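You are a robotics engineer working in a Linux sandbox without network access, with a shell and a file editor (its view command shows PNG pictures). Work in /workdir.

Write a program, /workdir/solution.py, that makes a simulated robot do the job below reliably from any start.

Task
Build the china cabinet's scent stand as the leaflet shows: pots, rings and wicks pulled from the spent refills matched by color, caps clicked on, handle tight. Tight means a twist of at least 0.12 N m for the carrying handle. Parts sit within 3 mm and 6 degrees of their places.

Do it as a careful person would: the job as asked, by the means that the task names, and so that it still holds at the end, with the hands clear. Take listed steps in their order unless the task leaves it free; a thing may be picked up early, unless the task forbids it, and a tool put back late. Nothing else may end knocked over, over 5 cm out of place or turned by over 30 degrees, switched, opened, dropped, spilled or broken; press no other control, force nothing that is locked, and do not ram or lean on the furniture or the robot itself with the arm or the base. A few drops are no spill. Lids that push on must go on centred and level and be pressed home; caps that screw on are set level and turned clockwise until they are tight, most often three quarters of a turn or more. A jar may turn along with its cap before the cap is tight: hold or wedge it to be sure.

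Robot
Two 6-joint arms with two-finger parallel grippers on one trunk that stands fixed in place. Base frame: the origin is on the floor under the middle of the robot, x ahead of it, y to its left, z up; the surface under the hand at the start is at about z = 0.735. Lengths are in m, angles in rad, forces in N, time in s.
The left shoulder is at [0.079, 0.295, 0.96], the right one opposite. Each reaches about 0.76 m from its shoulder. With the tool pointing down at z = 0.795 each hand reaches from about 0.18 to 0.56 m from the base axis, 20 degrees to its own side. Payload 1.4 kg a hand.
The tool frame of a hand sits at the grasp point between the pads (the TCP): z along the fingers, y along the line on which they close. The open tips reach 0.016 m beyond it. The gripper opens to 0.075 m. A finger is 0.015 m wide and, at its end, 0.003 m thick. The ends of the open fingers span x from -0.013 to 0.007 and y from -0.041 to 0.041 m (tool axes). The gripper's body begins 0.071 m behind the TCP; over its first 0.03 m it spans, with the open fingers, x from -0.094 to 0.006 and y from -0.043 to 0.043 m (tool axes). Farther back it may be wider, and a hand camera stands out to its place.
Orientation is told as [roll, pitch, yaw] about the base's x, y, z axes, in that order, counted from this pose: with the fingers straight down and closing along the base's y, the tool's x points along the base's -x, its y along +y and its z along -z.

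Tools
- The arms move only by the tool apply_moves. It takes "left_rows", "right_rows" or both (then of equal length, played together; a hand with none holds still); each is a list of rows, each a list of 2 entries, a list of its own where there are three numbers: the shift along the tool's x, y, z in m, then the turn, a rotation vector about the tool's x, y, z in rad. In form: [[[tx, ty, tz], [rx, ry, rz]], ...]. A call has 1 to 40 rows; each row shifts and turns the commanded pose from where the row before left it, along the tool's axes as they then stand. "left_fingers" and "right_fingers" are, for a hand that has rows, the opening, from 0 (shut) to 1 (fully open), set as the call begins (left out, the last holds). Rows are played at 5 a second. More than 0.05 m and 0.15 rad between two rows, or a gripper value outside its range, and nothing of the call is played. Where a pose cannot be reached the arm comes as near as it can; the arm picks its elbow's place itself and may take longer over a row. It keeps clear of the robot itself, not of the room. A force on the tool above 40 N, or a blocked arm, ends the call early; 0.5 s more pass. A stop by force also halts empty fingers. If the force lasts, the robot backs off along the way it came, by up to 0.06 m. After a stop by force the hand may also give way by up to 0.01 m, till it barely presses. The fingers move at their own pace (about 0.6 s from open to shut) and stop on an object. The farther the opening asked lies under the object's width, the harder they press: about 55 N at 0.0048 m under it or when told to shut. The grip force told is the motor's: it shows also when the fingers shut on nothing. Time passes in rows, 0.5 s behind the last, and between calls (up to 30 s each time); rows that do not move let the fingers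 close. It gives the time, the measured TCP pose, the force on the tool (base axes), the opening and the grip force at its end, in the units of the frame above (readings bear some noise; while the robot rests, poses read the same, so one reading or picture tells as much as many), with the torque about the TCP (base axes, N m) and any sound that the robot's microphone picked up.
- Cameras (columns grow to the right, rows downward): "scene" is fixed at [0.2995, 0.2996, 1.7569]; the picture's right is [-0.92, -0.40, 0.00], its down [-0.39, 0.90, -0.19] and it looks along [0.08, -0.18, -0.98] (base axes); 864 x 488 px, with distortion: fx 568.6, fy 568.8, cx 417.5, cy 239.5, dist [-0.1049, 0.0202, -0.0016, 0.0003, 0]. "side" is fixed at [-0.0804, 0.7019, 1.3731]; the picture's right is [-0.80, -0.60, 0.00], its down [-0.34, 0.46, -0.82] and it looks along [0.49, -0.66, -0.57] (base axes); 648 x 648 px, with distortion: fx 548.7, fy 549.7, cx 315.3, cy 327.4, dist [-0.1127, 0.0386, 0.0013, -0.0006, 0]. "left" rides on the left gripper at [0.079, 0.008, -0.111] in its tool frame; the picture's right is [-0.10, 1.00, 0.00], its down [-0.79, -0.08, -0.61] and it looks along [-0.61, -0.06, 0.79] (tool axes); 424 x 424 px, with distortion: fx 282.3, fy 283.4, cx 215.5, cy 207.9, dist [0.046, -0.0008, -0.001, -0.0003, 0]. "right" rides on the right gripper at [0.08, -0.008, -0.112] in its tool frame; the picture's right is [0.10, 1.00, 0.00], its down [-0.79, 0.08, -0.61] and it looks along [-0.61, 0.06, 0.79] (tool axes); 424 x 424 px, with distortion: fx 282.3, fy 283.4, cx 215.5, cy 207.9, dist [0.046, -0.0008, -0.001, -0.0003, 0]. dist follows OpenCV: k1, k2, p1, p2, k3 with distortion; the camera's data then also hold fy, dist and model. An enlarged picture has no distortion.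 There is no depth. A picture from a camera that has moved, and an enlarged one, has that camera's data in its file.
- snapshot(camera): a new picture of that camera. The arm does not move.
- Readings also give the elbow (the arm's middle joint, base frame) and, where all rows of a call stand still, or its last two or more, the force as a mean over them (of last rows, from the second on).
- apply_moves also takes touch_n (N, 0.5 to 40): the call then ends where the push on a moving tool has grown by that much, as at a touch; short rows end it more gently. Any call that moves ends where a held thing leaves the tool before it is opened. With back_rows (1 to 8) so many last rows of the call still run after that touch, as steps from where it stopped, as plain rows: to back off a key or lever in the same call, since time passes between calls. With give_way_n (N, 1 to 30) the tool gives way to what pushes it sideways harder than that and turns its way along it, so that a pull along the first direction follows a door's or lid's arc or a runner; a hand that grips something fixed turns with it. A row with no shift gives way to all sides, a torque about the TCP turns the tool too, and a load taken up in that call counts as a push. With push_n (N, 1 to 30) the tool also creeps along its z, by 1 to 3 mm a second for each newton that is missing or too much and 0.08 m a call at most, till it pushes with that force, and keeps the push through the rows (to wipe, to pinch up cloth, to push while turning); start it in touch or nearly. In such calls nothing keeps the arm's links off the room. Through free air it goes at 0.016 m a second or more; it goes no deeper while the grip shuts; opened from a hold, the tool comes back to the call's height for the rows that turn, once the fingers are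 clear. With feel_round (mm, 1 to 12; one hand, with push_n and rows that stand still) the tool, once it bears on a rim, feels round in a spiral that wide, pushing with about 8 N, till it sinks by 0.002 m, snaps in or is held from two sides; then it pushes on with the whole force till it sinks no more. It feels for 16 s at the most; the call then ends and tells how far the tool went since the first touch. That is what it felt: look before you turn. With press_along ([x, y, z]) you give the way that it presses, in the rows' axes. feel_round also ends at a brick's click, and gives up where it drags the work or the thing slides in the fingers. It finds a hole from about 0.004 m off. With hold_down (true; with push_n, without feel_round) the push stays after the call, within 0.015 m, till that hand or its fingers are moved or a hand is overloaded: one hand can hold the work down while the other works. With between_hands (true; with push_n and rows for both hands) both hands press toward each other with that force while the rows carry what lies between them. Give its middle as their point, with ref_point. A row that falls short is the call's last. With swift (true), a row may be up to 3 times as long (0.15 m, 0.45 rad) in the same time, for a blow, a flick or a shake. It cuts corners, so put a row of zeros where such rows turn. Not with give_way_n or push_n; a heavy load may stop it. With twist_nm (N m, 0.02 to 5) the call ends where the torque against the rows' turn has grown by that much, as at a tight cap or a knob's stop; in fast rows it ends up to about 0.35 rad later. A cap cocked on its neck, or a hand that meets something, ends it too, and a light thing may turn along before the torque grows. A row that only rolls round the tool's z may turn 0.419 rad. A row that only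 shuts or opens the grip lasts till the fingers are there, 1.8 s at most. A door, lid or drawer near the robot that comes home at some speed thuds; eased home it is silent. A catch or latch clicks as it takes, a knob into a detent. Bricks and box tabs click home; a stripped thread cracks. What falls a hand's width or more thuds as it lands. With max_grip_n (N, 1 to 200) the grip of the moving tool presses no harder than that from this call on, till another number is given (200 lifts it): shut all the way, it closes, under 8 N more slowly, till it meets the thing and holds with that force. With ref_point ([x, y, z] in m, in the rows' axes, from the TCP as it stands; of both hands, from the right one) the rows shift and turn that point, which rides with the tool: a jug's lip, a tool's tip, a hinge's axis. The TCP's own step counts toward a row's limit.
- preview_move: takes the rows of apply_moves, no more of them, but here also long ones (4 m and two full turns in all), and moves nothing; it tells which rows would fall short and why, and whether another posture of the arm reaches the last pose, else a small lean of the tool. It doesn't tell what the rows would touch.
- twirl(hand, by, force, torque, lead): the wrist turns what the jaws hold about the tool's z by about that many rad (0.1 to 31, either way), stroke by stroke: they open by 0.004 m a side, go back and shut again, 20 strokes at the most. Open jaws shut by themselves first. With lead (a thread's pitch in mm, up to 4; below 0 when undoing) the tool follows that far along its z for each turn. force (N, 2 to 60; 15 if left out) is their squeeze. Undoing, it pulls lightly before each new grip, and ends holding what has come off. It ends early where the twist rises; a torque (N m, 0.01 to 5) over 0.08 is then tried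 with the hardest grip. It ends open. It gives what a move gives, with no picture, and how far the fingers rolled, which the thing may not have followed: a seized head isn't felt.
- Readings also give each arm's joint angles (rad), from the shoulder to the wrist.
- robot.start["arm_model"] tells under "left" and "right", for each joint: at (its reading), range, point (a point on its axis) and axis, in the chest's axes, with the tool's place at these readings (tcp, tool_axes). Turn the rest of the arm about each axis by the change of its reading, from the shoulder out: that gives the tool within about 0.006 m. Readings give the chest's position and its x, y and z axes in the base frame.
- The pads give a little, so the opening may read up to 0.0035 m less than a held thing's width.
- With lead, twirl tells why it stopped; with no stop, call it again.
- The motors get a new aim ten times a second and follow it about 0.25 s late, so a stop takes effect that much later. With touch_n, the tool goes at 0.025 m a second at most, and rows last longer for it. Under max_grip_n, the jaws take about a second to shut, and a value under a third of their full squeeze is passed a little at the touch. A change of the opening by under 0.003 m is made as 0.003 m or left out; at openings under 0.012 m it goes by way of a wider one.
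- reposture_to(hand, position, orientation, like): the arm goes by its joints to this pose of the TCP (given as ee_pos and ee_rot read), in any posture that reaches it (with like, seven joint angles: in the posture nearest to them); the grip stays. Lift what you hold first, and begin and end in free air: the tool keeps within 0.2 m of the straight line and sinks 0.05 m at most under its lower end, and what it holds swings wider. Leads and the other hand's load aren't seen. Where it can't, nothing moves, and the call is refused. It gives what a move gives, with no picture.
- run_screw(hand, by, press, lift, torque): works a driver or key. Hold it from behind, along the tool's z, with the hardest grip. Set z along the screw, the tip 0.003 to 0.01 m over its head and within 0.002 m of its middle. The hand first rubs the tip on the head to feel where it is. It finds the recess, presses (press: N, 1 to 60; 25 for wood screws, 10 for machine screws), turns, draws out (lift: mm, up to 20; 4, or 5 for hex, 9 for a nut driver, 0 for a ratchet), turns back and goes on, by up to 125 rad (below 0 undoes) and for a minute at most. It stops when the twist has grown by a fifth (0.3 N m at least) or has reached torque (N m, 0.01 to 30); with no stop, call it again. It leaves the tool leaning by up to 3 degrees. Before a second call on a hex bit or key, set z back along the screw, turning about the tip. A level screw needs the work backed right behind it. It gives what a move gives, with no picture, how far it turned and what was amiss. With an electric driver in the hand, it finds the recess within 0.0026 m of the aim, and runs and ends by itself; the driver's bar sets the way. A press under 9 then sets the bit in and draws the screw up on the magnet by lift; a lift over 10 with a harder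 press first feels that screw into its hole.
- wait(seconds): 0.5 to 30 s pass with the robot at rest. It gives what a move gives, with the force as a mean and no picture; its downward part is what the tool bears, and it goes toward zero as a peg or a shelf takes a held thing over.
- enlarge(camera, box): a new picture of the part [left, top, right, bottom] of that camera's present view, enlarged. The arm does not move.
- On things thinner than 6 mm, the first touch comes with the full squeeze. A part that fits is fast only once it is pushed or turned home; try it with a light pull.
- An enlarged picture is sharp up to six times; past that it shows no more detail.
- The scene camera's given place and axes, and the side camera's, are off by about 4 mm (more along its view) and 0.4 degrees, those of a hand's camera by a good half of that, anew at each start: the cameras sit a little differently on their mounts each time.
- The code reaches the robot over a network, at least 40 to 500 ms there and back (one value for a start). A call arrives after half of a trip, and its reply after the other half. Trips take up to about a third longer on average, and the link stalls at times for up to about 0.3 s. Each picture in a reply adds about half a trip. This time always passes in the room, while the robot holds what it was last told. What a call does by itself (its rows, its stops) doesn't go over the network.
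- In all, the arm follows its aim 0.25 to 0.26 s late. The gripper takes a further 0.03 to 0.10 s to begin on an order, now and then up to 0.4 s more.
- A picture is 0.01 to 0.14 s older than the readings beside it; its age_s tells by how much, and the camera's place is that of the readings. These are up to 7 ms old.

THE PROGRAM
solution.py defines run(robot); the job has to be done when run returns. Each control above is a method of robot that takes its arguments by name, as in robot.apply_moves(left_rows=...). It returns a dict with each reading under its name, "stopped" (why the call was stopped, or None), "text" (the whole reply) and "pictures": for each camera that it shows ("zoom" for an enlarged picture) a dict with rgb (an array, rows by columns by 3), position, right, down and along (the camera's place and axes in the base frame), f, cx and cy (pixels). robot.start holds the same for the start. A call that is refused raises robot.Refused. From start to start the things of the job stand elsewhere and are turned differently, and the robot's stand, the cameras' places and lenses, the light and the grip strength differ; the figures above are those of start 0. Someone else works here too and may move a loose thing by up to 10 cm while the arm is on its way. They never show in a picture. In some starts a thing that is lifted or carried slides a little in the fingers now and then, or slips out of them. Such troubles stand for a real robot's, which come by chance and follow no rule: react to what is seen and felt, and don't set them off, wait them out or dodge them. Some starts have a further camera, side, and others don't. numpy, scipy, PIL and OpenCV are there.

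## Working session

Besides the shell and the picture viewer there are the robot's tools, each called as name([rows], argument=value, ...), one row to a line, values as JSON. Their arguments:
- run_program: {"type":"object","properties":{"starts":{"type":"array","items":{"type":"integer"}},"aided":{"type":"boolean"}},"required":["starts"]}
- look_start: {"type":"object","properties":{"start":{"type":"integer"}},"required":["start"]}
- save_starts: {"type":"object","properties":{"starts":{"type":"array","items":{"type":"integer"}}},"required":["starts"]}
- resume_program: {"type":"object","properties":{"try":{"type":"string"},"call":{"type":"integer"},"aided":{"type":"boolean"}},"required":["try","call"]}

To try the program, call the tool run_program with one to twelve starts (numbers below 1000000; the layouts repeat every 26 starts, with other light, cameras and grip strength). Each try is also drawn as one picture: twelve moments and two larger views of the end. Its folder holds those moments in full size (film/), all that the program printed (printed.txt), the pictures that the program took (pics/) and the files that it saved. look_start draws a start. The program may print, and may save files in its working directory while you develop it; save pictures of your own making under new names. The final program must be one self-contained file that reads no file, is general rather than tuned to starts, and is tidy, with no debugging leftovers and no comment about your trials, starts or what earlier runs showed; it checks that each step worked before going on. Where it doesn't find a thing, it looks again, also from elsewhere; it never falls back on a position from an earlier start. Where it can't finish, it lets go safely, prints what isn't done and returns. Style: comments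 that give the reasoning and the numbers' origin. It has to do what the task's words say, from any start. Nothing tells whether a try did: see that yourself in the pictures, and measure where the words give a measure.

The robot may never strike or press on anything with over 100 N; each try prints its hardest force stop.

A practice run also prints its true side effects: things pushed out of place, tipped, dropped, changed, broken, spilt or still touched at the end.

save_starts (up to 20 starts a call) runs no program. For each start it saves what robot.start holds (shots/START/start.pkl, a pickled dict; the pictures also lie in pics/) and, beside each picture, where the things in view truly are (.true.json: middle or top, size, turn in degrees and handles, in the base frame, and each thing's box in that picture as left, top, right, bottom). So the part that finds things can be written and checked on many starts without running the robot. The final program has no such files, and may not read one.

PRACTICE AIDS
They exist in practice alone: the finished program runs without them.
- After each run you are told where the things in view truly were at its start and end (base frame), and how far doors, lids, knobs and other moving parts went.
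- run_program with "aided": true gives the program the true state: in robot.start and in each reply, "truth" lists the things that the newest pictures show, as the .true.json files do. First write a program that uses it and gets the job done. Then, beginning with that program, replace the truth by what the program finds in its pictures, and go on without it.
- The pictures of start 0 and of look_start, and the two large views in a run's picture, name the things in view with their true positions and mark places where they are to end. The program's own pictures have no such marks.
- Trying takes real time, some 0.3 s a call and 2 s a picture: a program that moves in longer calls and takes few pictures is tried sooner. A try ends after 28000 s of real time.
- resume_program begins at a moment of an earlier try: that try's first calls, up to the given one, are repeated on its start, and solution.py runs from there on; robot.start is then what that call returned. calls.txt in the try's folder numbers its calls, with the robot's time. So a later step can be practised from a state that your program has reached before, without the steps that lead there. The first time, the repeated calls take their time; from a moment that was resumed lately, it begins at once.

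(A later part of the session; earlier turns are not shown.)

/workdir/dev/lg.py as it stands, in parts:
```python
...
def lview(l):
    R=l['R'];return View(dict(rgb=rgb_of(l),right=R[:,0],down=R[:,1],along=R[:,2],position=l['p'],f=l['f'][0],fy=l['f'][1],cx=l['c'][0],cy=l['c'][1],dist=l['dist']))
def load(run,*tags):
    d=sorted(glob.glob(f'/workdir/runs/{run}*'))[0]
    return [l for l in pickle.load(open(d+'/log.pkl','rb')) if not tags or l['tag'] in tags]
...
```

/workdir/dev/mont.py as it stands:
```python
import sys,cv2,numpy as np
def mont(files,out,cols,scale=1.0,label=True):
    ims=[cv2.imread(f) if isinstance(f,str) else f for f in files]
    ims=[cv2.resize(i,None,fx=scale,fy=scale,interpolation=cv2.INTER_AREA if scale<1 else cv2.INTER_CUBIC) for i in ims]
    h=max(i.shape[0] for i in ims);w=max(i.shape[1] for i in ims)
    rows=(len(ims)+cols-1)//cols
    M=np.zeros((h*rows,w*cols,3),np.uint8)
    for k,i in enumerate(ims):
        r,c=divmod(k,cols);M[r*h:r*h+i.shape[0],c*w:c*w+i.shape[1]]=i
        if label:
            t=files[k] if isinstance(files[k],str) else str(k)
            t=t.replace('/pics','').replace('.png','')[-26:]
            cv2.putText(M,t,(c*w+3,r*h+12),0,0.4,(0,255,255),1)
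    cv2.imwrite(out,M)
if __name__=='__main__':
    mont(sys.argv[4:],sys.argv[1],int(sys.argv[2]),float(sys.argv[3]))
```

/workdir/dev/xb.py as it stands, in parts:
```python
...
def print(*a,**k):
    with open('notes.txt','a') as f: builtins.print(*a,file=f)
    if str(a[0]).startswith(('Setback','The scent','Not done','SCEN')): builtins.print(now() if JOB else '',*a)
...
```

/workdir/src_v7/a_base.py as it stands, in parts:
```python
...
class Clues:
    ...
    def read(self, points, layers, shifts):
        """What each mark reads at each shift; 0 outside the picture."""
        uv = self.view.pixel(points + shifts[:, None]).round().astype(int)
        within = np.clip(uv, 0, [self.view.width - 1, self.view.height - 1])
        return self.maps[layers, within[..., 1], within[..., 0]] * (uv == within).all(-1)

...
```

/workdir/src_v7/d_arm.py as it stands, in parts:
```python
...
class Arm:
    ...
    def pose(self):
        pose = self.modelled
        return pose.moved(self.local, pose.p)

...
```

```bash
cd /workdir; cat src/a_base.py
```

```text
import copy
from collections import namedtuple
from contextlib import suppress
from functools import cache, partial
from itertools import product, takewhile

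import cv2
import numpy as np
from scipy.optimize import linear_sum_assignment
from scipy.spatial import ConvexHull
from scipy.spatial.distance import cdist
from scipy.spatial.transform import Rotation

# ------------------------------------------------------------------ geometry

EYE = np.eye(3)
UP = EYE[2]
ZERO = np.zeros(3)
MM = 0.001
DEG = np.pi / 180
FINGERS_DOWN = np.diag([-1.0, 1.0, -1.0])


def turn(vector):
    """The rotation matrix of a rotation vector."""
    return cv2.Rodrigues(np.asarray(vector, float))[0]


def turn_of(matrix):
    return Rotation.from_matrix(matrix).as_rotvec()


def norm(v):
    return np.linalg.norm(v, axis=-1)


def unit(v):
    v = np.asarray(v, float)
    return v / (norm(v)[..., None] + 1e-12)


def cross(a, b):
    a, b = np.asarray(a, float), np.asarray(b, float)
    return a.take((1, 2, 0), -1) * b.take((2, 0, 1), -1) - a.take((2, 0, 1), -1) * b.take((1, 2, 0), -1)


def flat(v):
    return np.array([v[0], v[1], 0.0])


def heading(angle):
    return np.array([np.cos(angle), np.sin(angle), 0.0])


def angle_between(a, b):
    return np.arctan2(norm(cross(a, b)), np.dot(a, b))


def swing(a, b):
    """The shortest rotation that takes direction a to direction b."""
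    axis = cross(a, b)
    if norm(axis) < 1e-9:
        axis = cross(a, EYE[np.argmin(np.abs(a))])
    return turn(unit(axis) * angle_between(a, b))


class Pose:
    """A rigid placement: `a @ b` chains two, `pose(points)` maps points, `pose + v` shifts it."""

    def __init__(self, p=ZERO, R=EYE):
        self.p, self.R = np.array(p, float), np.array(R, float)

    def __matmul__(self, other):
        return Pose(self.p + self.R @ other.p, self.R @ other.R)

    def __call__(self, points):
        return self.p + np.asarray(points, float) @ self.R.T

    def __add__(self, shift):
        return Pose(self.p + shift, self.R)

    @property
    def z(self):
        return self.R[:, 2]

    def back(self, distance):
        return Pose(self.p - distance * self.z, self.R)

    def spun(self, angle):
        return Pose(self.p, self.R @ turn(UP * angle))

    def inv(self):
        return Pose(-self.p @ self.R, self.R.T)

    def moved(self, twist, pivot):
        """Turned about the pivot by twist[3:], then shifted by twist[:3]."""
        Q = turn(twist[3:])
        return Pose(pivot + Q @ (self.p - pivot) + twist[:3], Q @ self.R)

    def since(self, other):
        """The twist about its own origin that takes `other` here."""
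        return np.r_[self.p - other.p, turn_of(self.R @ other.R.T)]


def hand_down(yaw, lean=0.0):
    """Tool axes, fingers down; the camera is behind as seen along `yaw`, and a
    positive lean points the fingers forward (camera low, housing high)."""
    return turn(UP * yaw) @ turn([0, -lean, 0]) @ FINGERS_DOWN


# ---------------------------------------------------------------- kinematics
# Link lengths are read off robot.start["arm_model"]. Joint order here: heading,
# shoulder, elbow, wrist pitch, wrist swing, roll; signs are the same for both arms.

SHOULDER_OUT, UPPER_ARM, FOREARM = 0.020, 0.264, float(np.hypot(0.245, 0.060))
FOREARM_BEND = float(np.arctan2(0.060, 0.245))
WRIST, HAND, HAND_OFFSET = 0.074, 0.1664, 0.0439
# The joints' ranges, less a reserve; the elbow stays bent, as a straight arm is singular.
LEAST_BEND = 0.14
Q_LOW = np.array([-2.4, -1.2, 0.42, -1.47, -1.45, -2.0])
Q_HIGH = np.array([2.4, 2.0, 2.85, 1.47, 1.45, 2.0])
JOINT_SWEEP = np.array([0.5, 0.55, 0.4, 0.26, 0.18, 0.14])  # m that the hand may move per rad


def forward(base, q):
    """Tool pose, and a point and the axis of each joint."""
    out, side = heading(q[0]), heading(q[0] + np.pi / 2)

    def along(angle):
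        return out * np.sin(angle) + UP * np.cos(angle)

    pitch = q[1] + q[2] + q[3]
    shoulder = base + SHOULDER_OUT * out
    elbow = shoulder + UPPER_ARM * along(q[1])
    wrist = elbow + FOREARM * along(q[1] + q[2] - FOREARM_BEND)
    hub = wrist + WRIST * along(pitch)
    x0 = along(pitch + np.pi / 2)
    z = np.cos(q[4]) * along(pitch) - np.sin(q[4]) * side
    x = np.cos(q[5]) * x0 + np.sin(q[5]) * cross(z, x0)
    tool = Pose(hub + HAND * z + HAND_OFFSET * x, np.stack([x, cross(z, x), z], 1))
    return tool, np.array([base, shoulder, elbow, wrist, hub, hub]), np.array([UP, side, side, side, x0, z])


def inverse(base, tool):
    """Joint angles for a tool pose, whatever their ranges; an all but straight arm if it is too far."""
    x, z = tool.R[:, 0], tool.z
    hub = tool.p - HAND * z - HAND_OFFSET * x - base
    head = np.arctan2(hub[1], hub[0])
    out, side = heading(head), heading(head + np.pi / 2)
    pitch = np.arctan2(z @ out, z[2]) % (2 * np.pi)
    r, h = hub @ out - SHOULDER_OUT - WRIST * np.sin(pitch), hub[2] - WRIST * np.cos(pitch)
    cosine = (r * r + h * h - UPPER_ARM ** 2 - FOREARM ** 2) / (2 * UPPER_ARM * FOREARM)
    cosine = min(max(cosine, -1), np.cos(LEAST_BEND))
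    bend = np.arccos(cosine)
    shoulder = np.arctan2(r, h) - np.arctan2(FOREARM * np.sin(bend), UPPER_ARM + FOREARM * cosine)
    x0 = out * np.cos(pitch) - UP * np.sin(pitch)
    return np.array([head, shoulder, bend + FOREARM_BEND, pitch - shoulder - bend - FOREARM_BEND,
                     -np.arcsin(np.clip(z @ side, -1, 1)), np.arctan2(x @ cross(z, x0), x @ x0)])


def jacobian(base, q):
    tool, points, axes = forward(base, q)
    return np.vstack([cross(axes, tool.p - points).T, axes.T])


def awkwardness(q):
    """A posture's cost: near the joints' ends, or with the wrist twisted."""
    slack = np.minimum(q - Q_LOW, Q_HIGH - q)
    return 10 * (np.maximum(0.35 - slack, 0) ** 2).sum() + 0.12 * q[4] ** 2 + 0.08 * q[5] ** 2


# ------------------------------------------------------------------ pictures


class View:
    """A picture with its camera."""

    def __init__(self, picture, pose=None):
        self.rgb = picture["rgb"]
        self.height, self.width = self.rgb.shape[:2]
        self.smooth = cv2.GaussianBlur(self.rgb.astype(np.float32), (0, 0), 0.7)
        u, _, vt = np.linalg.svd(np.stack([picture[k] for k in ("right", "down", "along")], 1))
        self.pose = pose or Pose(picture["position"], u @ vt)
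        self.f = np.array([picture["f"], picture.get("fy", picture["f"])])
        self.centre = np.array([picture["cx"], picture["cy"]])
        self.dist = np.array(picture.get("dist", np.zeros(5)), float)

    def placed(self, pose):
        other = copy.copy(self)
        other.pose = pose
        return other

    def depth(self, points):
        return (np.asarray(points) - self.pose.p) @ self.pose.z

    def pixel(self, points):
        local = (np.asarray(points) - self.pose.p) @ self.pose.R
        xy = local[..., :2] / np.maximum(local[..., 2:], 0.005)
        r2 = np.minimum((xy * xy).sum(-1, keepdims=True), 1.5)
        k1, k2, p1, p2 = self.dist[:4]
        skew = np.array([p2, p1])
        return self.centre + self.f * (xy * (1 + k1 * r2 + k2 * r2 * r2 + 2 * (xy @ skew)[..., None]) + r2 * skew)

    def inside(self, points, border=3):
        uv = self.pixel(points)
        limit = np.array([self.width, self.height]) - 1 - border
        return ((uv > border) & (uv < limit)).all(-1) & (self.depth(points) > 0.02)

    def ray(self, uv):
        K = np.array([[self.f[0], 0, self.centre[0]], [0, self.f[1], self.centre[1]], [0, 0, 1]])
        xy = cv2.undistortPoints(np.asarray(uv, float).reshape(1, 1, 2), K, self.dist)[0, 0]
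        return unit(self.pose.R @ np.r_[xy, 1])

    def on_plane(self, uv, z):
        d = self.ray(uv)
        return self.pose.p + d * (z - self.pose.p[2]) / d[2]

    def sample(self, uv, image=None):
        uv = uv.astype(np.float32)
        return cv2.remap(self.smooth if image is None else image, uv[..., 0], uv[..., 1],
                         cv2.INTER_LINEAR, borderMode=cv2.BORDER_REPLICATE)

    def outline(self, points):
        return cv2.convexHull(self.pixel(points).astype(np.float32))

    def box_round(self, points, least=72):
        """A square box for enlarge that holds the points, within the picture. 72 pixels are enlarged sixfold."""
        uv = self.pixel(np.reshape(points, (-1, 3)))
        size = int(np.clip(np.ptp(uv, axis=0).max() + 2, least, min(self.width, self.height)))
        corner = np.clip((uv.min(0) + uv.max(0) - size) / 2, 0, [self.width - size, self.height - size]).astype(int)
        return [int(v) for v in (*corner, *(corner + size))]


def within(outlines, uv):
    """Whether a pixel is in one of the outlines, or less than 4 pixels from it."""
    return any(cv2.pointPolygonTest(outline, (float(uv[0]), float(uv[1])), True) > -4 for outline in outlines)


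# --------------------------------------------------------------- edge fitting
# A model's edges are rows of 12: point, tangent, a direction across the edge, and
# the change of colour expected in that direction (zeros: any change).

BRIGHTER = np.ones(3) / 3
ANY = ZERO
# The four hues as the logarithm of red, green and blue over their mean, measured on the rings.
CHROMAS = {"red": (0.50, -0.21, -0.29), "yellow": (0.35, 0.20, -0.55), "green": (-0.16, 0.28, -0.12),
           "purple": (0.04, -0.24, 0.20)}
HUES = {name: unit(chroma) for name, chroma in CHROMAS.items()}


def edge_rows(points, tangents, across, change):
    return np.hstack([np.broadcast_to(a, np.shape(points)) for a in (points, tangents, across, change)])


def posed_edges(edges, pose):
    return np.hstack([pose(edges[:, :3]), edges[:, 3:6] @ pose.R.T, edges[:, 6:9] @ pose.R.T, edges[:, 9:]])


def spokes(n):
    a = np.linspace(0, 2 * np.pi, n, endpoint=False)
    return np.stack([np.cos(a), np.sin(a), 0 * a], 1)


def edge_normals(view, edges):
    points = edges[:, :3]
    uv = view.pixel(points)
    normal = unit(view.pixel(points + 1e-4 * edges[:, 3:6]) - uv)[:, ::-1] * [1, -1]
    outward = ((view.pixel(points + 1e-4 * edges[:, 6:9]) - uv) * normal).sum(1)
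    return uv, normal * np.where(outward < 0, -1, 1)[:, None]


def seek_edges(view, edges, reach):
    """How far along its normal each edge lies in the picture, and whether it was found."""
    uv, normal = edge_normals(view, edges)
    steps = np.arange(-reach - 1, reach + 1.01, 0.5)
    line = uv[:, None] + normal[:, None] * steps[None, :, None]
    along = (normal[:, ::-1] * [-1, 1])[:, None]
    profile = (view.sample(line - along) + view.sample(line) + view.sample(line + along)) / 3
    slope, steps, change = profile[:, 2:] - profile[:, :-2], steps[1:-1], edges[:, None, 9:]
    # Edges of any polarity are capped, so that a glint does not outbid a nearer, faint outline.
    strength = np.where(change.any(2), (slope * change).sum(2), norm(slope) / np.sqrt(3))
    peak = np.zeros(strength.shape, bool)
    peak[:, 1:-1] = (strength[:, 1:-1] >= strength[:, :-2]) & (strength[:, 1:-1] >= strength[:, 2:])
    merit = np.where(change.any(2), strength, np.sqrt(np.abs(strength))) * peak * np.exp(-0.5 * (steps / reach) ** 2)
    k, i = np.clip(merit.argmax(1), 1, len(steps) - 2), np.arange(len(uv))
    a, b, c = strength[i, k - 1], strength[i, k], strength[i, k + 1]
    offset = steps[k] + 0.25 * np.clip((a - c) / np.minimum(a - 2 * b + c, -1e-6), -2, 2)
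    return uv, normal, offset, peak[i, k] & (b > 2.0)  # 2 grey levels a pixel is above the grain


class Fit:
    """Fits a rigid model to a view.

    model(eye) gives the edges that face an eye (in the model's frame); shown(view, points)
    tells which points nothing else hides. `spread` is the prior's covariance for a twist
    about `pivot`; `reaches` are the search ranges in pixels. Without `ranging`, the model's
    apparent size is not taken to tell its distance. `share` tells how many of the model's
    edges lie within a pixel of an edge in the picture.
    """

    def __init__(self, view, model, pose, spread, reaches, pivot=None, shown=None, start=None, ranging=True):
        pivot = pose.p if pivot is None else pivot
        prior = np.linalg.inv(spread)
        twist = np.zeros(6) if start is None else np.array(start, float)
        for reach in reaches:
            J, miss, self.count = self.linearise(view, model, pose.moved(twist, pivot), pivot + twist[:3], reach, shown)
            if not ranging:
                ahead = unit(pivot - view.pose.p)
                J[:, :3] -= np.outer(J[:, :3] @ ahead, ahead)
            step = np.zeros(6)
            for scale in (reach, reach / 2, reach / 4, reach / 4):  # edges that disagree count less and less
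                weight = 1 / (1 + ((miss - J @ step) / max(scale, 0.6)) ** 2) ** 2
                information = (J.T * weight) @ J
                step = np.linalg.solve(information + prior, (J.T * weight) @ miss - prior @ twist)
            twist = np.r_[twist[:3] + step[:3], turn_of(turn(step[3:]) @ turn(twist[3:]))]
            self.hits = int((np.abs(miss - J @ step) < 0.9).sum())
        self.twist, self.pose = twist, pose.moved(twist, pivot)
        self.covariance = np.linalg.inv(information + prior)
        self.share = self.hits / max(self.count, 12)

    @staticmethod
    def linearise(view, model, pose, pivot, reach, shown):
        edges = posed_edges(model(pose.inv()(view.pose.p)), pose)
        edges = edges[view.inside(edges[:, :3])]
        if shown and len(edges):
            edges = edges[shown(view, edges[:, :3])]
        if not len(edges):
            return np.zeros((0, 6)), np.zeros(0), 0
        uv, normal, offset, found = seek_edges(view, edges, reach)
        points = edges[:, :3]
        G = np.stack([((view.pixel(points + 1e-5 * e) - uv) * normal).sum(1) * 1e5 for e in EYE], 1)
        return np.hstack([G, cross(points - pivot, G)])[found], offset[found], len(edges)


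def spreads(shift, rotation, axes=EYE):
    """The covariance of a twist with these deviations along and about the axes."""
    both = np.kron(np.eye(2), axes)
    return both * np.r_[np.broadcast_to(shift, 3), np.broadcast_to(rotation, 3)] ** 2 @ both.T


# ------------------------------------------------------------- coarse matching
# Before edges can be fitted, a model is slid over maps of clues. Each of its marks reads one map.

WAYS = 8  # the first maps hold edges, by their direction
WHITE, GLASS, BUSY, DARK, TINTED = range(WAYS, WAYS + 5)
TINT = {name: TINTED + 1 + i for i, name in enumerate(HUES)}


def ramp(x, low, high):
    return np.clip((x - low) / (high - low), 0, 1)


def blur(image, sigma):
    return cv2.GaussianBlur(image, (0, 0), sigma)


def lattice(*axes):
    return np.stack(np.meshgrid(*axes, indexing="ij"), -1).reshape(-1, len(axes))


def span(half, step):
    return np.arange(-round(half / step), round(half / step) + 1) * step


class Clues:
    """Maps of a view, each from 0 to 1. Colours count against `grey`, the mat's, which takes
    out the light and the camera's cast. Marks may be `slack` pixels off."""

    def __init__(self, view, grey, slack):
        log = np.log((view.smooth + 6) / (grey + 6)).astype(np.float32)
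        gx, gy = (cv2.Sobel(log, -1, *order, scale=1 / 8) for order in ((1, 0), (0, 1)))
        xx, xy, yy = (gx * gx).mean(2), (gx * gy).mean(2), (gy * gy).mean(2)
        disc = cv2.getStructuringElement(cv2.MORPH_ELLIPSE, (2 * slack + 1,) * 2)
        maps = []
        for angle in np.arange(WAYS, dtype=np.float32) * 2 * np.pi / WAYS:
            aligned = ((xx - yy) * np.cos(angle) + 2 * xy * np.sin(angle)) / (xx + yy + 1e-9)
            # The mat's own grain has slopes of about 0.015 a pixel.
            edge = ramp(aligned, 0.5, 0.9) * (xx + yy) / (xx + yy + 0.035 ** 2)
            maps.append(blur(cv2.dilate(edge, disc), 0.4 + slack / 2))
        light = log.mean(2)
        chroma = log - light[..., None]
        strength = norm(chroma) + 1e-6
        along = {name: chroma @ hue.astype(np.float32) for name, hue in HUES.items()}
        # A tint needs half its ring's strength, and its hue to within 13 degrees. The refills' glass is a dull olive.
        tints = [ramp(along[name] / norm(CHROMAS[name]), 0.25, 0.55) * ramp(along[name] / strength, 0.94, 0.975)
                 for name in HUES]
        olive = ramp(along["yellow"], 0.04, 0.1) * ramp(along["yellow"] / strength, 0.9, 0.95) * ramp(light, 0.25, 0.1)
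        # Busy is where the picture changes in every direction, as it does not at a plain border.
        xx, xy, yy = (blur(m, 2.5 * slack) for m in (xx, xy, yy))
        busy = np.sqrt(np.maximum((xx + yy) / 2 - np.hypot((xx - yy) / 2, xy), 0))
        tinted = np.max(tints, 0)
        ground = cv2.medianBlur(np.clip(128 + 100 * light, 0, 255).astype(np.uint8), 91) / np.float32(100) - 1.28
        maps += [ramp(light, 0.1, 0.35) * ramp(strength, 0.2, 0.12), np.maximum(olive, tinted),
                 ramp(busy, 0.015, 0.045), ramp(ground - light, 0.03, 0.18), tinted, *tints]
        self.view, self.maps, self.chroma = view, np.array(maps, np.float32), chroma

    def read(self, points, layers, shifts):
        """What each mark reads at each shift; 0 outside the picture."""
        uv = self.view.pixel(points + shifts[:, None]).round().astype(int)
        within = np.clip(uv, 0, [self.view.width - 1, self.view.height - 1])
        return self.maps[layers, within[..., 1], within[..., 0]] * (uv == within).all(-1)

    def rate(self, marks, pose, shifts, shown=None):
        """How well a model matches at each shift, from 0 to 1. marks(eye) gives groups of
        (weight, map, points) or (weight, None, edges); a weight below 0 asks for absence."""
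        total, weights = np.zeros(len(shifts)), 1e-6
        for weight, layers, rows in marks(pose.inv()(self.view.pose.p)):
            if layers is None:
                rows = posed_edges(rows, pose)
                normal = edge_normals(self.view, rows)[1]
                points, layers = rows[:, :3], (np.arctan2(normal[:, 1], normal[:, 0]) * WAYS / np.pi).round() % WAYS
            else:
                points = pose(rows)
            seen = self.view.inside(points + shifts.mean(0))
            if shown and len(points):
                seen &= shown(self.view, points)
            if seen.any():
                weight *= min(seen.sum() / 8, 1)  # a glimpse counts for less
                layers = np.broadcast_to(layers, seen.shape)[seen].astype(int)
                mean = self.read(points[seen], layers, shifts).mean(1)
                total += abs(weight) * np.log(0.2 + (mean if weight > 0 else 1 - mean))
                weights += abs(weight)
        # A geometric mean, so that one group that is quite missing tells against the match.
        return (np.exp(total / weights) - 0.2) * (weights > 1e-3)

    def search(self, marks, poses, shifts):
        """The best match among all these poses at all these shifts, as (score, pose)."""
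        scores = np.array([self.rate(marks, pose, shifts) for pose in poses])
        i, k = np.unravel_index(scores.argmax(), scores.shape)
        return scores[i, k], poses[i] + shifts[k]
```

```bash
cd /workdir; cat dev/lg.py dev/tops.py dev/cl.py; cat dev/mock.py; ls runs | tail -30
```

```text
"""Reading the logs of whole jobs."""
import sys,glob,pickle,io,types,os
sys.path.insert(0,'/workdir/dev')
exec(''.join(open(f).read() for f in sorted(glob.glob('/workdir/src/[a-g]_*.py'))))
from mont import mont
np.set_printoptions(precision=4,suppress=True,linewidth=200)
SOLIDS=dict(POT=POT,BOTTLE=BOTTLE,REFILL=REFILL,WICK=WICK,CAP=CAP,HANDLE=HANDLE,STUD=STUD,CAPPED=CAPPED)
def mkobj(n,d):
    c=globals()[n];o=c.__new__(c);o.__dict__.update(d);return o
class Un(pickle.Unpickler):
    def persistent_load(s,k): return SOLIDS.get(k)
    def find_class(s,m,n):
        if n in globals() and not m.startswith(('numpy','builtins','copyreg','collections','scipy')): return globals()[n]
        return super().find_class(m,n)
def state(l): return Un(io.BytesIO(l['state'])).load()
def rgb_of(l): return l['rgb'] if 'rgb' in l else cv2.imdecode(np.frombuffer(l['img'],np.uint8),1)
def lview(l):
    R=l['R'];return View(dict(rgb=rgb_of(l),right=R[:,0],down=R[:,1],along=R[:,2],position=l['p'],f=l['f'][0],fy=l['f'][1],cx=l['c'][0],cy=l['c'][1],dist=l['dist']))
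def load(run,*tags):
    d=sorted(glob.glob(f'/workdir/runs/{run}*'))[0]
    return [l for l in pickle.load(open(d+'/log.pkl','rb')) if not tags or l['tag'] in tags]
def draw(view,points,scale=1,im=None,col=(0,255,255),rad=1):
    if im is None: im=cv2.resize(view.rgb[...,::-1],None,fx=scale,fy=scale,interpolation=cv2.INTER_CUBIC)
    if len(points):
        for u in view.pixel(np.array(points)):
            if np.abs(u).max()<5000: cv2.circle(im,tuple(int(x) for x in ((u+.5)*scale-.5)*8),int(rad*8),col,-1,cv2.LINE_AA,3)
    return im
def medges(model,pose,view): return posed_edges(model(pose.inv()(view.pose.p)),pose)[:,:3]
def label(im,t,y=26): cv2.putText(im,t,(4,y),0,.5,(0,0,0),3);cv2.putText(im,t,(4,y),0,.5,(0,255,255),1);return im
def note(*a): pass
def snap(*a): pass
Room.refuted=[];Thing.contents=property(lambda t:t.__dict__.setdefault("_c",[]),lambda t,v:t.__dict__.__setitem__("_c",v))
# tops.py run x y half n... : crops of the logged overviews round a point
exec(open('/workdir/dev/lg.py').read())
run=sys.argv[1];x,y,h=map(float,sys.argv[2:5]);ns=[int(a) for a in sys.argv[5:]];ims=[]
for l in load(run,'top'):
    if l['n'] in ns:
        v=lview(l);u=v.pixel([x,y,MAT_Z]).astype(int);k=int(h*1000)
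        ims.append(label(cv2.resize(v.rgb[max(u[1]-k,0):u[1]+k,max(u[0]-k,0):u[0]+k,::-1],(480,480),interpolation=cv2.INTER_CUBIC),str(l['n'])))
mont(ims,'/workdir/pics/m2.png',3,1,False)
# cl.py run cols scale n1 n2 ... : close looks with the fit drawn
exec(open('/workdir/dev/lg.py').read())
run,cols,scale=sys.argv[1:4];ns=[int(x) for x in sys.argv[4:]]
ims=[]
for l in load(run,'close','stand'):
    if l['n'] in ns:
        v=lview(l)
        if l['tag']=='close':
            st=state(l);im=draw(v,medges(st[2].solid.close_edges,Pose(*l['fit']),v)) if not os.environ.get('RAW') else v.rgb[...,::-1].copy()
        else:
            eyes,arm=state(l);E=medges(eyes.stand_model,eyes.room.stand,v);ok=eyes.unhidden(arm)(v,E)
            im=draw(v,E[ok],im=draw(v,E[~ok],col=(0,0,255),rad=.6))
        ims.append(label(im,f"{l['n']} {l.get('name','')}"))
mont(ims,'/workdir/pics/m1.png',int(cols),float(scale),False)
"""Offline job for checking plans: the surveyed layout, perfect tracking, no physics."""
import os,sys,glob,pickle,time
sys.path.insert(0,'/workdir/dev')
exec(''.join(open(f).read() for f in sorted(glob.glob('/workdir/src/[a-g]_*.py'))))
np.set_printoptions(precision=3,suppress=True,linewidth=200)
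SOLIDS=dict(POT=POT,BOTTLE=BOTTLE,REFILL=REFILL,WICK=WICK,CAP=CAP,HANDLE=HANDLE,STUD=STUD,CAPPED=CAPPED)
FIX=pickle.load(open('/workdir/dev/fix.pkl','rb'));PARTS=pickle.load(open('/workdir/dev/parts.pkl','rb'))
EV=[]
def lean_of(arm): return round(np.arccos(np.clip(-arm.pose.z[2],-1,1))/DEG)
def note(tag,*a):
    if tag=='clasp': EV.append(f"{a[1].name[0]}:{a[2].solid.name[:3]}{lean_of(a[1])}")
    if tag=='replan': EV.append('?')
    if tag=='down': EV.append('v' if a[2].upright else '_')
    if tag=='press': arm=a[1];EV.append(f"P{lean_of(arm)}/{0.2/np.abs(jacobian(arm.base,arm.q)[2]/STIFFNESS).max():.0f}N")
    if tag=='stroke' and not a[3] and a[2]<4: EV.append(f"s{a[2]/DEG:.0f}")
class Mock:
    class Refused(Exception): pass
    def __init__(s,n): s.start=pickle.load(open(f'/workdir/shots/{n}/start.pkl','rb'));s.r={k:v for k,v in s.start.items() if k!='pictures'};s.t=0;s.calls=0;s.turned=0;s.want=0
    def apply_moves(s,**k):
        s.r.update(stopped=None,text='heard: snap' if 'snapnow' in s.__dict__ and s.__dict__.pop('snapnow') else '');s.calls+=1
        for arm in s.job.arms:
            n=arm.name;sign=-arm.side
            if n+'_fingers' in k: s.r[n+'_width']=k[n+'_fingers']*.075 or s.want
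            if n+'_rows' not in k: continue
            P=arm.aim;s.t+=.7+.2*len(k[n+'_rows'])
            for p,r in k[n+'_rows']:
                assert norm(p)<=.05 and norm(r)<=.15,(p,r)
                N=P@Pose(p,turn(r));q=inverse(arm.base,N)
                if q is None or (q<Q_LOW-.1).any() or (q>Q_HIGH+.09).any(): s.r['text']='out of reach';break
                P=N
                if 'twist_nm' in k:
                    s.turned+=norm(r)
                    if s.turned>8*np.pi: s.r['stopped']='torque';break
            q=inverse(arm.base,P);s.r[n+'_ee_pos']=P.p;s.r[n+'_ee_rot']=Rotation.from_matrix(P.R@FINGERS_DOWN).as_euler('xyz')
            s.r[n+'_joint angles']=[sign*q[0],q[1],0,q[2],q[3],sign*q[4]+np.pi/2,sign*q[5]]
        return dict(s.r)
class Blind(Eyes):
    def sight_stand(s,arm): pass
    def inspect(s,arm,thing,*a): thing.found_at(thing.pose)
    def check_colour(s,*a): pass
    def in_hand(s,arm): return True
RNG=np.random.default_rng(int(os.environ.get('SEED',0)))
class MJob(Job):
    robot=property(lambda s:s.arms[0].robot)
    def press(s,arm): s.robot.snapnow=1;return Job.press(arm)
    def survey(s):
        for a in s.arms: s.park(a)
        for t in s.room.loose:
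            if getattr(t,'moved',0):
                t.moved=0;d=np.r_[RNG.normal(size=2)*3e-3,0]
                if t.upright: t.pose=Pose(flat(t.pose.p)+d+UP*MAT_Z)
                else: t.pose=lying(t.solid,flat(t.middle)+d+UP*MAT_Z,np.arctan2(t.pose.z[1],t.pose.z[0])+RNG.normal()*7*DEG,t.solid.height/2)
        s.stale=False
    def clasp(s,arm,thing,errand,least,most):
        thing.moved=1
        s.robot.want=least if most<least+.012 and RNG.random()<.7 else most;Job.clasp(arm,thing,errand,least,most)
def job_for(s):
    m=Mock(s);job=m.job=MJob(m);r=job.room;r.stand,r.mat,r.leaflet=[Pose(*p) for p in FIX[s][1]];r.missing=[];job.eyes.__class__=Blind
    for a in job.arms: a.errors[:]=0;a.grey=1;a.follow(np.linspace(a.q,a.rest,30))
    r.loose=[Thing(SOLIDS[k],Pose(p,R),c) for k,c,p,R in PARTS[s]];return job
def build(job,wicks=True):
    r=job.room
    for c in HUES:
        pot=[t for t in r.loose if t.solid is POT and t.colour==c][0];r.loose.remove(pot);pot.pose=r.ring(c);r.built.append(pot)
        if wicks: r.built.append(Thing(WICK,r.ring(c)+UP*0.008,c));b=[t for t in r.loose if t.solid is REFILL and t.colour==c][0];b.solid=BOTTLE;b.home=b.pose
if __name__=='__main__':
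    for s in map(int,sys.argv[2:]):
        job=job_for(s);EV.clear();t0=time.time()
        if sys.argv[1]=='caps': build(job)
        try:
            for i in range(90):
                if not job.advance(): break
            else: EV.append('LOOP')
        except Trouble as e: EV.append('TROUBLE '+str(e))
        print(s,f'sim {job.robot.t:.0f} calls {job.robot.calls} cpu {time.time()-t0:.0f}',' '.join(EV),flush=True)
047_start205
048_start205
049_start205
050_start205
051_start228
052_start228
053_start272
053_start273
053_start274
053_start275
053_start276
053_start277
053_start278
053_start279
053_start280
053_start281
053_start282
053_start283
054_start284
054_start285
054_start286
054_start287
054_start288
054_start289
054_start290
054_start291
054_start292
054_start293
054_start294
054_start295
```

```bash
cd /workdir; cat dev/xb.py; head -30 runs/054_start292/printed.txt; python3 - <<'E'
exec(open('/workdir/dev/lg.py').read())
L=load('054_start292','top')
print([l['n'] for l in L])
v=lview(L[0]);cv2.imwrite('/workdir/pics/m2.png',v.rgb[...,::-1]);print(v.pose.p)
E
```

```text
import pickle,time
np.set_printoptions(precision=4,suppress=True,linewidth=200)
LOG=[];LIMIT=[1700,9000]
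SOLIDS=dict(POT=POT,BOTTLE=BOTTLE,REFILL=REFILL,WICK=WICK,CAP=CAP,HANDLE=HANDLE,STUD=STUD,CAPPED=CAPPED)
def sname(s): return [k for k,v in SOLIDS.items() if v is s][0]
class Pk(pickle.Pickler):
    def persistent_id(s,o): return sname(o) if isinstance(o,Solid) else None
class Un(pickle.Unpickler):
    def persistent_load(s,k): return SOLIDS[k]
class Proxy:
    def __init__(s,robot): s.r=robot;s.n=0;s.start=robot.start;s.Refused=robot.Refused;s.last=None
    def __getattr__(s,k):
        if k.startswith('__') or k=='r': raise AttributeError(k)
        f=getattr(s.r,k)
        def g(**kw):
            s.n+=1
            if s.n>LIMIT[0] or time.time()-T0>LIMIT[1]: raise SystemExit('dev limit')
            s.last=f(**kw);s.t=s.last.get('t',getattr(s,'t',0))
            return s.last
        return g
    def __getstate__(s): return dict(n=s.n,start=s.start,last=None)
def ckpt(name,job):
    job.arms[0].call('wait',seconds=0.5)
    with open(f'ck_{name}.pkl','wb') as f: Pk(f).dump(job)
    print('CKPT',name,'call',job.robot.n,'t',job.arms[0].reply['t'],'cpu',round(time.process_time()))
def restore(run,name,robot):
    import glob
    job=Un(open(glob.glob(f'/workdir/runs/{run}*/ck_{name}.pkl')[0],'rb')).load();job.robot.r=robot.r;job.robot.Refused=robot.Refused;return job
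def PR(p): return None if p is None else (p.p.copy(),p.R.copy())
def keep(tag,view,**k):
    if view is None: return None
    LOG.append(dict(tag=tag,rgb=view.rgb,p=view.pose.p,R=view.pose.R,f=view.f,c=view.centre,dist=view.dist,**k));return view
def save(): pickle.dump(LOG,open('log.pkl','wb'))
def find(r,name): return [t for t in r['truth'] if name in t['name']]
def tr(robot,*names,cam='side'):
    r=robot.snapshot(camera=cam);return [(t['name'][:12],t['centre'],t['tilt'],t['yaw']) for name in names for t in find(r,name)]
def st(a,tag,why=None):
    extra=[l for l in a.reply['text'].split('\n') if not l.startswith(('left_','right_','chest','t:','left joints','right joints'))]
    print(tag,'t',a.reply['t'],'lag',np.round((a.aim.p-a.read.p)*1e3,1),'F',np.round(a.force,1),'T',a.torque,'w',a.width,a.reply[a.name+'_gripper_force'],'|',' ; '.join(extra)[:400])
def ball(P,r): return np.array(P)+r*np.vstack([EYE,-EYE])
def fixed_zoom(robot,cam,P,rad,tag):
    v=View(robot.start['pictures'][cam]);P=np.array(P);r=robot.enlarge(camera=cam,box=v.box_round(ball(P,rad),60));return keep(tag,View(r['pictures']['zoom']),truth=r.get('truth'))
def jl(a,tag=''):
    LOG.append(dict(tag='joint',name=a.name,note=tag,qa=inverse(a.base,a.aim),q=a.q,F=a.force,T=a.torque,base=a.base,read=PR(a.read),aim=PR(a.aim)))
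run_job=run
def run(robot):
    import sys,types,os
    m=types.ModuleType(Proxy.__module__);m.__dict__.update(globals());sys.modules[Proxy.__module__]=m
    try: main(Proxy(robot))
    finally: save()
# ---- hooks of the job
import io,types
class Sk(pickle.Pickler):
    def persistent_id(s,o):
        if isinstance(o,Solid): return sname(o)
        if isinstance(o,(Proxy,types.MethodType,partial,Clues)) or isinstance(o,types.FunctionType) and '<locals>' in o.__qualname__: return 'none'
        return None
    def reducer_override(s,o):
        if isinstance(o,View):
            d={k:v for k,v in o.__dict__.items() if k not in('rgb','smooth')};return (View.__new__,(View,),d) if 0 else (mkobj,('View',d))
        if isinstance(o,Arm): return (mkobj,('Arm',{}),{k:v for k,v in o.__dict__.items() if k!='reply'})
        return NotImplemented
def mkobj(n,d):
    c=globals()[n];o=c.__new__(c);o.__dict__.update(d);return o
def dumps(*o):
    f=io.BytesIO();Sk(f).dump(o);return f.getvalue()
def snap(eyes,arm,*more): return dumps(eyes,arm,*more)
T0=time.time();JOB=[]
def now():
    j=JOB[0];return f"[{j.robot.n:4d} t{getattr(j.robot,'t',0):5.0f} r{time.time()-T0:5.0f} c{time.process_time():4.0f}]"
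KIND={'pot':'pot','capped pot':'pot','refill':'wick','empty refill':'refill','wick':'wick','cap':'cap','handle':'handle'}
def truth_of(thing,pose=None,T=None):
    T=T if T is not None else (JOB[0].robot.last or {}).get('truth') or []
    pose=pose or thing.pose
    c=pose(UP*(0.045 if thing.solid is REFILL else thing.solid.height/2))
    T=[t for t in T if KIND[thing.solid.name] in t['name']]
    if not T: return 'no truth'
    t=min(T,key=lambda t:norm(t['centre']-c))
    return f"est-true {np.round((c-t['centre'])*1e3,1)} tilt {np.arccos(np.clip(pose.z[2],-1,1))/DEG:.1f}/{t['tilt']} yaw {np.arctan2(pose.z[1],pose.z[0])/DEG:.0f}/{t['yaw']}"
def lean_of(arm): return round(np.arccos(np.clip(-arm.pose.z[2],-1,1))/DEG)
def jpg(rgb): return cv2.imencode('.webp',rgb,[cv2.IMWRITE_WEBP_QUALITY,101])[1].tobytes()
def keep2(tag,view,**k):
    LOG.append(dict(tag=tag,img=jpg(view.rgb),p=view.pose.p,R=view.pose.R,f=view.f,c=view.centre,dist=view.dist,n=JOB[0].robot.n,truth=(JOB[0].robot.last or {}).get('truth'),**k))
PRESS=[]
def note(tag,*a):
    if tag=='found': return
    if tag=='cal':
        print(now(),'cal',a[0].name,a[1],'err deg',np.round(a[0].errors[:6]/DEG,1),'shift',np.round(a[0].errors[10:13]*1e3,1))
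    elif tag=='top': keep2('top',a[1],state=dumps(a[0]))
    elif tag=='survey':
        r=a[0].room;print(now(),'survey loose',len(r.loose),'built',len(r.built),'missing',[str(t) for t in r.missing])
    elif tag=='stand':
        eyes,arm,view,located,before=a;keep2('stand',view,state=before,ok=located is not None)
        print(now(),'  stand',arm.name,'FAILED' if located is None else f'moved {np.round((located.pose@view.pose.inv())(eyes.room.stand.p)*1e3-eyes.room.stand.p*1e3,1)}')
    elif tag=='close':
        eyes,arm,view,thing,pose,pivot,turns,shifts,spread,score,found,fit=a
        keep2('close',view,state=dumps(eyes,arm,thing,pose,pivot,turns,shifts,spread),name=str(thing),held=arm.thing is thing,score=score,share=fit.share,fit=PR(fit.pose))
        print(now(),'  close',arm.name,thing,'held' if arm.thing is thing else '',f'score {score:.2f} share {fit.share:.2f}/{fit.count} moved',np.round(fit.twist[:3]*1e3,1),np.round(fit.twist[3:]/DEG,1),truth_of(thing,fit.pose))
    elif tag=='clasp': print(now(),'clasp',a[1].name,a[2],'lean',lean_of(a[1]),'w',a[1].width)
    elif tag=='down': print(now(),'down',a[1].name,a[2],a[2].pose.p)
    elif tag=='above': print(now(),'above',a[1].name,a[1].thing,'lean',lean_of(a[1]),'miss',np.round((a[1].pose(a[1].held.p)-a[2].p)*1e3,1))
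    elif tag=='lowered': print(now(),'lowered',a[1].thing,'height',round(a[3]*1e3,1),'miss',np.round((a[1].pose(a[1].held.p)-a[2].p)*1e3,1)[:2])
    elif tag=='left': print(now(),'left',a[2],'off seat',np.round((a[2].pose.p-a[3].p)*1e3,1))
    elif tag=='press': print(now(),'press',a[2],'lag',np.round((a[1].aim.p-a[1].read.p)*1e3),'F',a[1].force,'snap' in a[1].reply['text'])
    elif tag=='pull': print(now(),'pull',[l for l in a[1].reply['text'].split('\n') if 'heard' in l],'w',a[1].width)
    elif tag=='stroke': print(now(),'stroke turned',round(a[2]/DEG),'stops',a[3],'T',a[1].torque)
    elif tag=='check': print(now(),'check stand',f'share {a[1].share:.2f}/{a[1].count}',np.round(a[1].twist[:2]*1e3,1),round(a[1].twist[5]/DEG,1))
    elif tag=='plan': print(now(),'plan',a[1],a[2].arm.name,f'cost {a[2].cost:.1f} at',a[1].middle,'rest',a[2].rest and a[2].rest.p)
    elif tag=='stop': print(now(),'STOP',a[0].name,a[0].q,len(a[2]),inverse(a[0].base,a[3][-1]),[l for l in a[1].split('\n') if 'reach' in l or 'stop' in l])
    elif tag=='job': JOB[:]=[a[0]];a[0].robot=a[0].eyes.robot
    else: print(now(),tag,*a)
import builtins
def print(*a,**k):
    with open('notes.txt','a') as f: builtins.print(*a,file=f)
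    if str(a[0]).startswith(('Setback','The scent','Not done','SCEN')): builtins.print(now() if JOB else '',*a)
_take=Arm.take
def take(a,r):
    _take(a,r);a.force=np.array(r[a.name+'_wrist_force']);a.torque=np.array(r[a.name+'_ft_torque']);a.reply=r
Arm.take=take
[ 263 t  360 r  629 c  72] Setback: the right arm stopped: stopped in row 8 (right hand): the held thing left the tool; the commanded pose is now the measured one.
[ 460 t  644 r 1199 c 141] Setback: the cap is not where it was.
[ 568 t  817 r 1520 c 204] Setback: the cap is not where it was.
[ 679 t  976 r 1826 c 260] Setback: the cap is not where it was.
[ 734 t 1041 r 1949 c 282] Setback: out of the left arm's reach.
[ 745 t 1051 r 1973 c 290] Setback: out of the left arm's reach.
[ 756 t 1062 r 1997 c 299] Setback: out of the left arm's reach.
[ 767 t 1073 r 2024 c 308] Setback: out of the left arm's reach.
[ 778 t 1084 r 2049 c 316] Setback: out of the left arm's reach.
[ 789 t 1094 r 2074 c 325] Setback: out of the left arm's reach.
[ 800 t 1104 r 2102 c 334] Setback: out of the left arm's reach.
[ 811 t 1116 r 2129 c 344] Setback: out of the left arm's reach.
[ 822 t 1128 r 2156 c 353] Setback: out of the left arm's reach.
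[ 833 t 1139 r 2184 c 363] Setback: out of the left arm's reach.
[ 844 t 1151 r 2211 c 372] Setback: out of the left arm's reach.
[ 855 t 1162 r 2239 c 382] Setback: out of the left arm's reach.
[ 866 t 1174 r 2265 c 392] Setback: out of the left arm's reach.
[ 877 t 1185 r 2291 c 400] Setback: out of the left arm's reach.
[ 888 t 1196 r 2319 c 411] Setback: out of the left arm's reach.
[ 899 t 1209 r 2343 c 420] Setback: out of the left arm's reach.
[ 910 t 1220 r 2365 c 428] Not done: green cap, handle, purple empty refill
[7, 12, 69, 74, 103, 108, 139, 144, 173, 178, 239, 244, 277, 282, 310, 315, 380, 385, 450, 455, 470, 475, 506, 511, 532, 537, 558, 563, 578, 583, 616, 621, 642, 647, 669, 674, 689, 694, 729, 734, 740, 745, 751, 756, 762, 767, 773, 778, 784, 789, 795, 800, 806, 811, 817, 822, 828, 833, 839, 844, 850, 855, 861, 866, 872, 877, 883, 888, 894, 899, 905, 910]
[0.5699 0.7973 1.5046]
```

View /workdir/pics/m2.png

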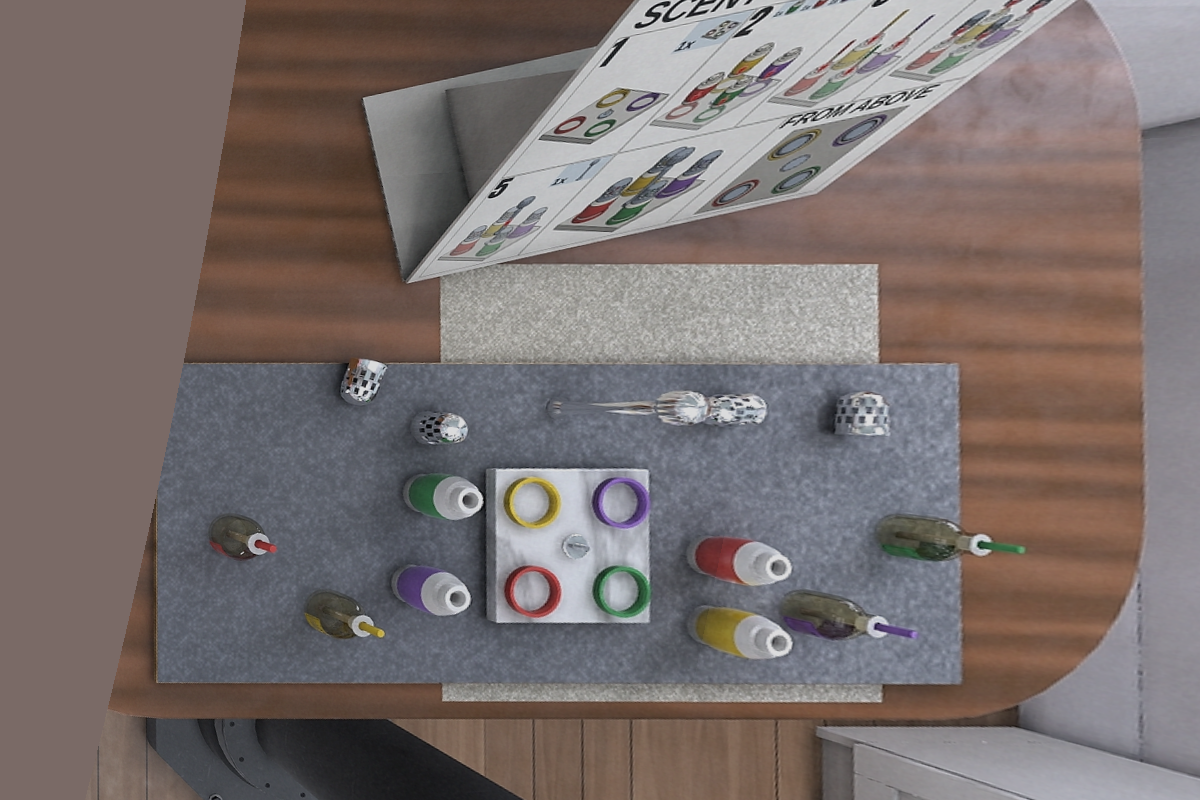

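```bash
cd /workdir; grep -h "survey" runs/053_start283/notes.txt | cut -c1-140; grep -n "cap" runs/054_start292/notes.txt | grep -v "survey\|press\|held" | head -30 | cut -c1-220; grep -n "MAT_HALF\|TABLE_EDGE\|LEAFLET_RISE\|LEAFLET_HALF" src/b_models.py | head
```

```text
[  16 t    6 r   75 c  16] survey loose 12 built 0 missing ['cap']
[  84 t  129 r  229 c  25] survey loose 11 built 1 missing ['cap']
[ 124 t  182 r  316 c  34] survey loose 10 built 2 missing ['cap']
[ 165 t  238 r  416 c  44] survey loose 9 built 3 missing ['cap']
[ 205 t  292 r  500 c  53] survey loose 8 built 4 missing ['cap']
[ 275 t  418 r  716 c  67] survey loose 8 built 5 missing ['cap']
[ 345 t  544 r  933 c  78] survey loose 8 built 6 missing ['cap']
[ 371 t  578 r  993 c  91] survey loose 8 built 6 missing ['cap']
[ 440 t  706 r 1210 c 103] survey loose 8 built 7 missing ['cap']
[ 513 t  829 r 1424 c 117] survey loose 9 built 8 missing []
[ 543 t  887 r 1521 c 132] survey loose 8 built 8 missing ['cap']
[ 572 t  938 r 1613 c 144] survey loose 8 built 8 missing ['cap']
[ 616 t 1002 r 1700 c 153] survey loose 7 built 9 missing ['cap']
[ 637 t 1047 r 1769 c 160] survey loose 8 built 9 missing []
[ 660 t 1092 r 1832 c 169] survey loose 8 built 9 missing []
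[ 720 t 1178 r 1991 c 181] survey loose 7 built 10 missing []
[ 743 t 1219 r 2052 c 190] survey loose 7 built 10 missing []
[ 765 t 1262 r 2120 c 200] survey loose 7 built 10 missing []
[ 823 t 1348 r 2260 c 214] survey loose 6 built 11 missing []
[ 843 t 1390 r 2324 c 222] survey loose 6 built 11 missing []
[ 866 t 1436 r 2393 c 231] survey loose 6 built 11 missing []
[ 926 t 1525 r 2530 c 243] survey loose 5 built 12 missing []
[ 987 t 1698 r 2807 c 248] survey loose 4 built 13 missing []
147:[ 455 t  622 r 1170 c 131] plan cap left cost 1.7 at [0.5416 0.2305 0.7594] rest [0.4775 0.2458 0.7691]
148:[ 458 t  644 r 1180 c 134]   close left cap  score 0.62 share 0.43/189 moved [-2.  -4.8  0.4] [-0.6  2.3 -7. ] no truth
149:[ 459 t  644 r 1192 c 139]   close left cap  score 0.65 share 0.48/198 moved [-2.5 -9.7 -3. ] [-18.5   2.8  -1. ] no truth
150:[ 460 t  644 r 1199 c 141]   close left cap  score 0.63 share 0.45/141 moved [-0.9  1.8  1.2] [-1.8 -3.6 -9.2] no truth
151:Setback: the cap is not where it was.
154:[ 475 t  664 r 1252 c 153] plan cap left cost 0.0 at [0.5436 0.2227 0.764 ] rest None
155:[ 478 t  682 r 1259 c 153]   close left cap  score 0.90 share 0.79/205 moved [-2.4  0.5 -1.8] [0.2 0.3 0. ] no truth
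156:[ 484 t  688 r 1265 c 153] clasp left cap lean 10 w 0.0318
160:[ 490 t  696 r 1284 c 156] above left cap lean 11 miss [ 0.2  0.3 15.1]
161:[ 494 t  700 r 1292 c 156] lowered cap height 1.3 miss [ 0.  -0.4]
167:[ 511 t  711 r 1356 c 168] plan cap right cost 0.9 at [ 0.5575 -0.1959  0.7594] rest [ 0.3573 -0.0592  0.7643]
168:[ 514 t  728 r 1364 c 170]   close right cap  score 0.84 share 0.72/221 moved [-1.9  7.  -1. ] [-4.1  0.5 -0.6] no truth
169:[ 520 t  737 r 1371 c 170] clasp right cap lean 16 w 0.0314
170:[ 526 t  750 r 1388 c 170] down right cap [ 0.3707 -0.0708  0.7594]
173:[ 537 t  756 r 1435 c 181] plan cap left cost 1.7 at [ 0.3548 -0.0591  0.7594] rest [0.4775 0.2458 0.7691]
174:[ 540 t  775 r 1441 c 183]   close left cap  score 0.76 share 0.77/171 moved [-0.4  0.4  4.2] [-2.2  0.7 -0.6] no truth
175:[ 545 t  782 r 1444 c 183] clasp left cap lean 51 w 0.0314
177:[ 552 t  798 r 1463 c 185] down left cap [0.4763 0.2398 0.743 ]
180:[ 563 t  801 r 1499 c 195] plan cap left cost 1.7 at [0.48   0.2452 0.7594] rest [0.472  0.2405 0.7681]
181:[ 566 t  817 r 1506 c 197]   close left cap  score 0.51 share 0.40/198 moved [-3.4 -6.6 -2.3] [-0.2 -1.   9. ] no truth
182:[ 567 t  817 r 1513 c 201]   close left cap  score 0.49 share 0.40/207 moved [-3.9 -6.8 -4.4] [8.2 2.8 1.9] no truth
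183:[ 568 t  817 r 1520 c 204]   close left cap  score 0.47 share 0.31/227 moved [-2.2 -1.5  0.5] [ 0.9 -3.2 -5.2] no truth
184:Setback: the cap is not where it was.
187:[ 583 t  833 r 1563 c 213] plan cap left cost 0.0 at [0.4795 0.2389 0.764 ] rest None
188:[ 586 t  848 r 1569 c 214]   close left cap  score 0.85 share 0.73/213 moved [-1.6  0.1 -1.7] [ 0.2  0.4 -0.1] no truth
189:[ 590 t  853 r 1574 c 214] clasp left cap lean 10 w 0.0311
193:[ 600 t  865 r 1596 c 216] above left cap lean 10 miss [-0.2 -0.4 13.1]
194:[ 604 t  868 r 1603 c 216] lowered cap height 1.4 miss [ 0.5 -0.3]
200:[ 621 t  880 r 1647 c 225] plan cap left cost 0.8 at [0.5876 0.3068 0.7594] rest [0.477  0.243  0.7643]
201:[ 624 t  896 r 1657 c 227]   close left cap  score 0.86 share 0.86/214 moved [-2.4 -2.6 -1.8] [ 1.4 -1.3  9.3] no truth
6:MAT_HALF = np.array([0.16, 0.40])
7:TABLE_EDGE = -0.20  # the near one, from the middle of the mat
9:LEAFLET_HALF, LEAFLET_RISE = 0.2125, np.array([0.140, 0, 0.268])
10:LEAFLET_SKIN = np.array([share * LEAFLET_RISE + [0, y, 0] for share in np.linspace(0, 1, 31) ** 1.3
11:                         for y in np.linspace(-LEAFLET_HALF, LEAFLET_HALF, 43)])
47:    return border(*(np.r_[MAT_HALF * corner, 0] for corner in corners), spacing=0.025)
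56:    end = LEAFLET_HALF * EYE[1]
57:    return border(end + LEAFLET_RISE / 2, end, -end, LEAFLET_RISE / 2 - end)
62:    face = np.array([share * LEAFLET_RISE + [0, y, 0] for share in (0.12, 0.22, 0.32) for y in span(0.18, 0.03)])
```

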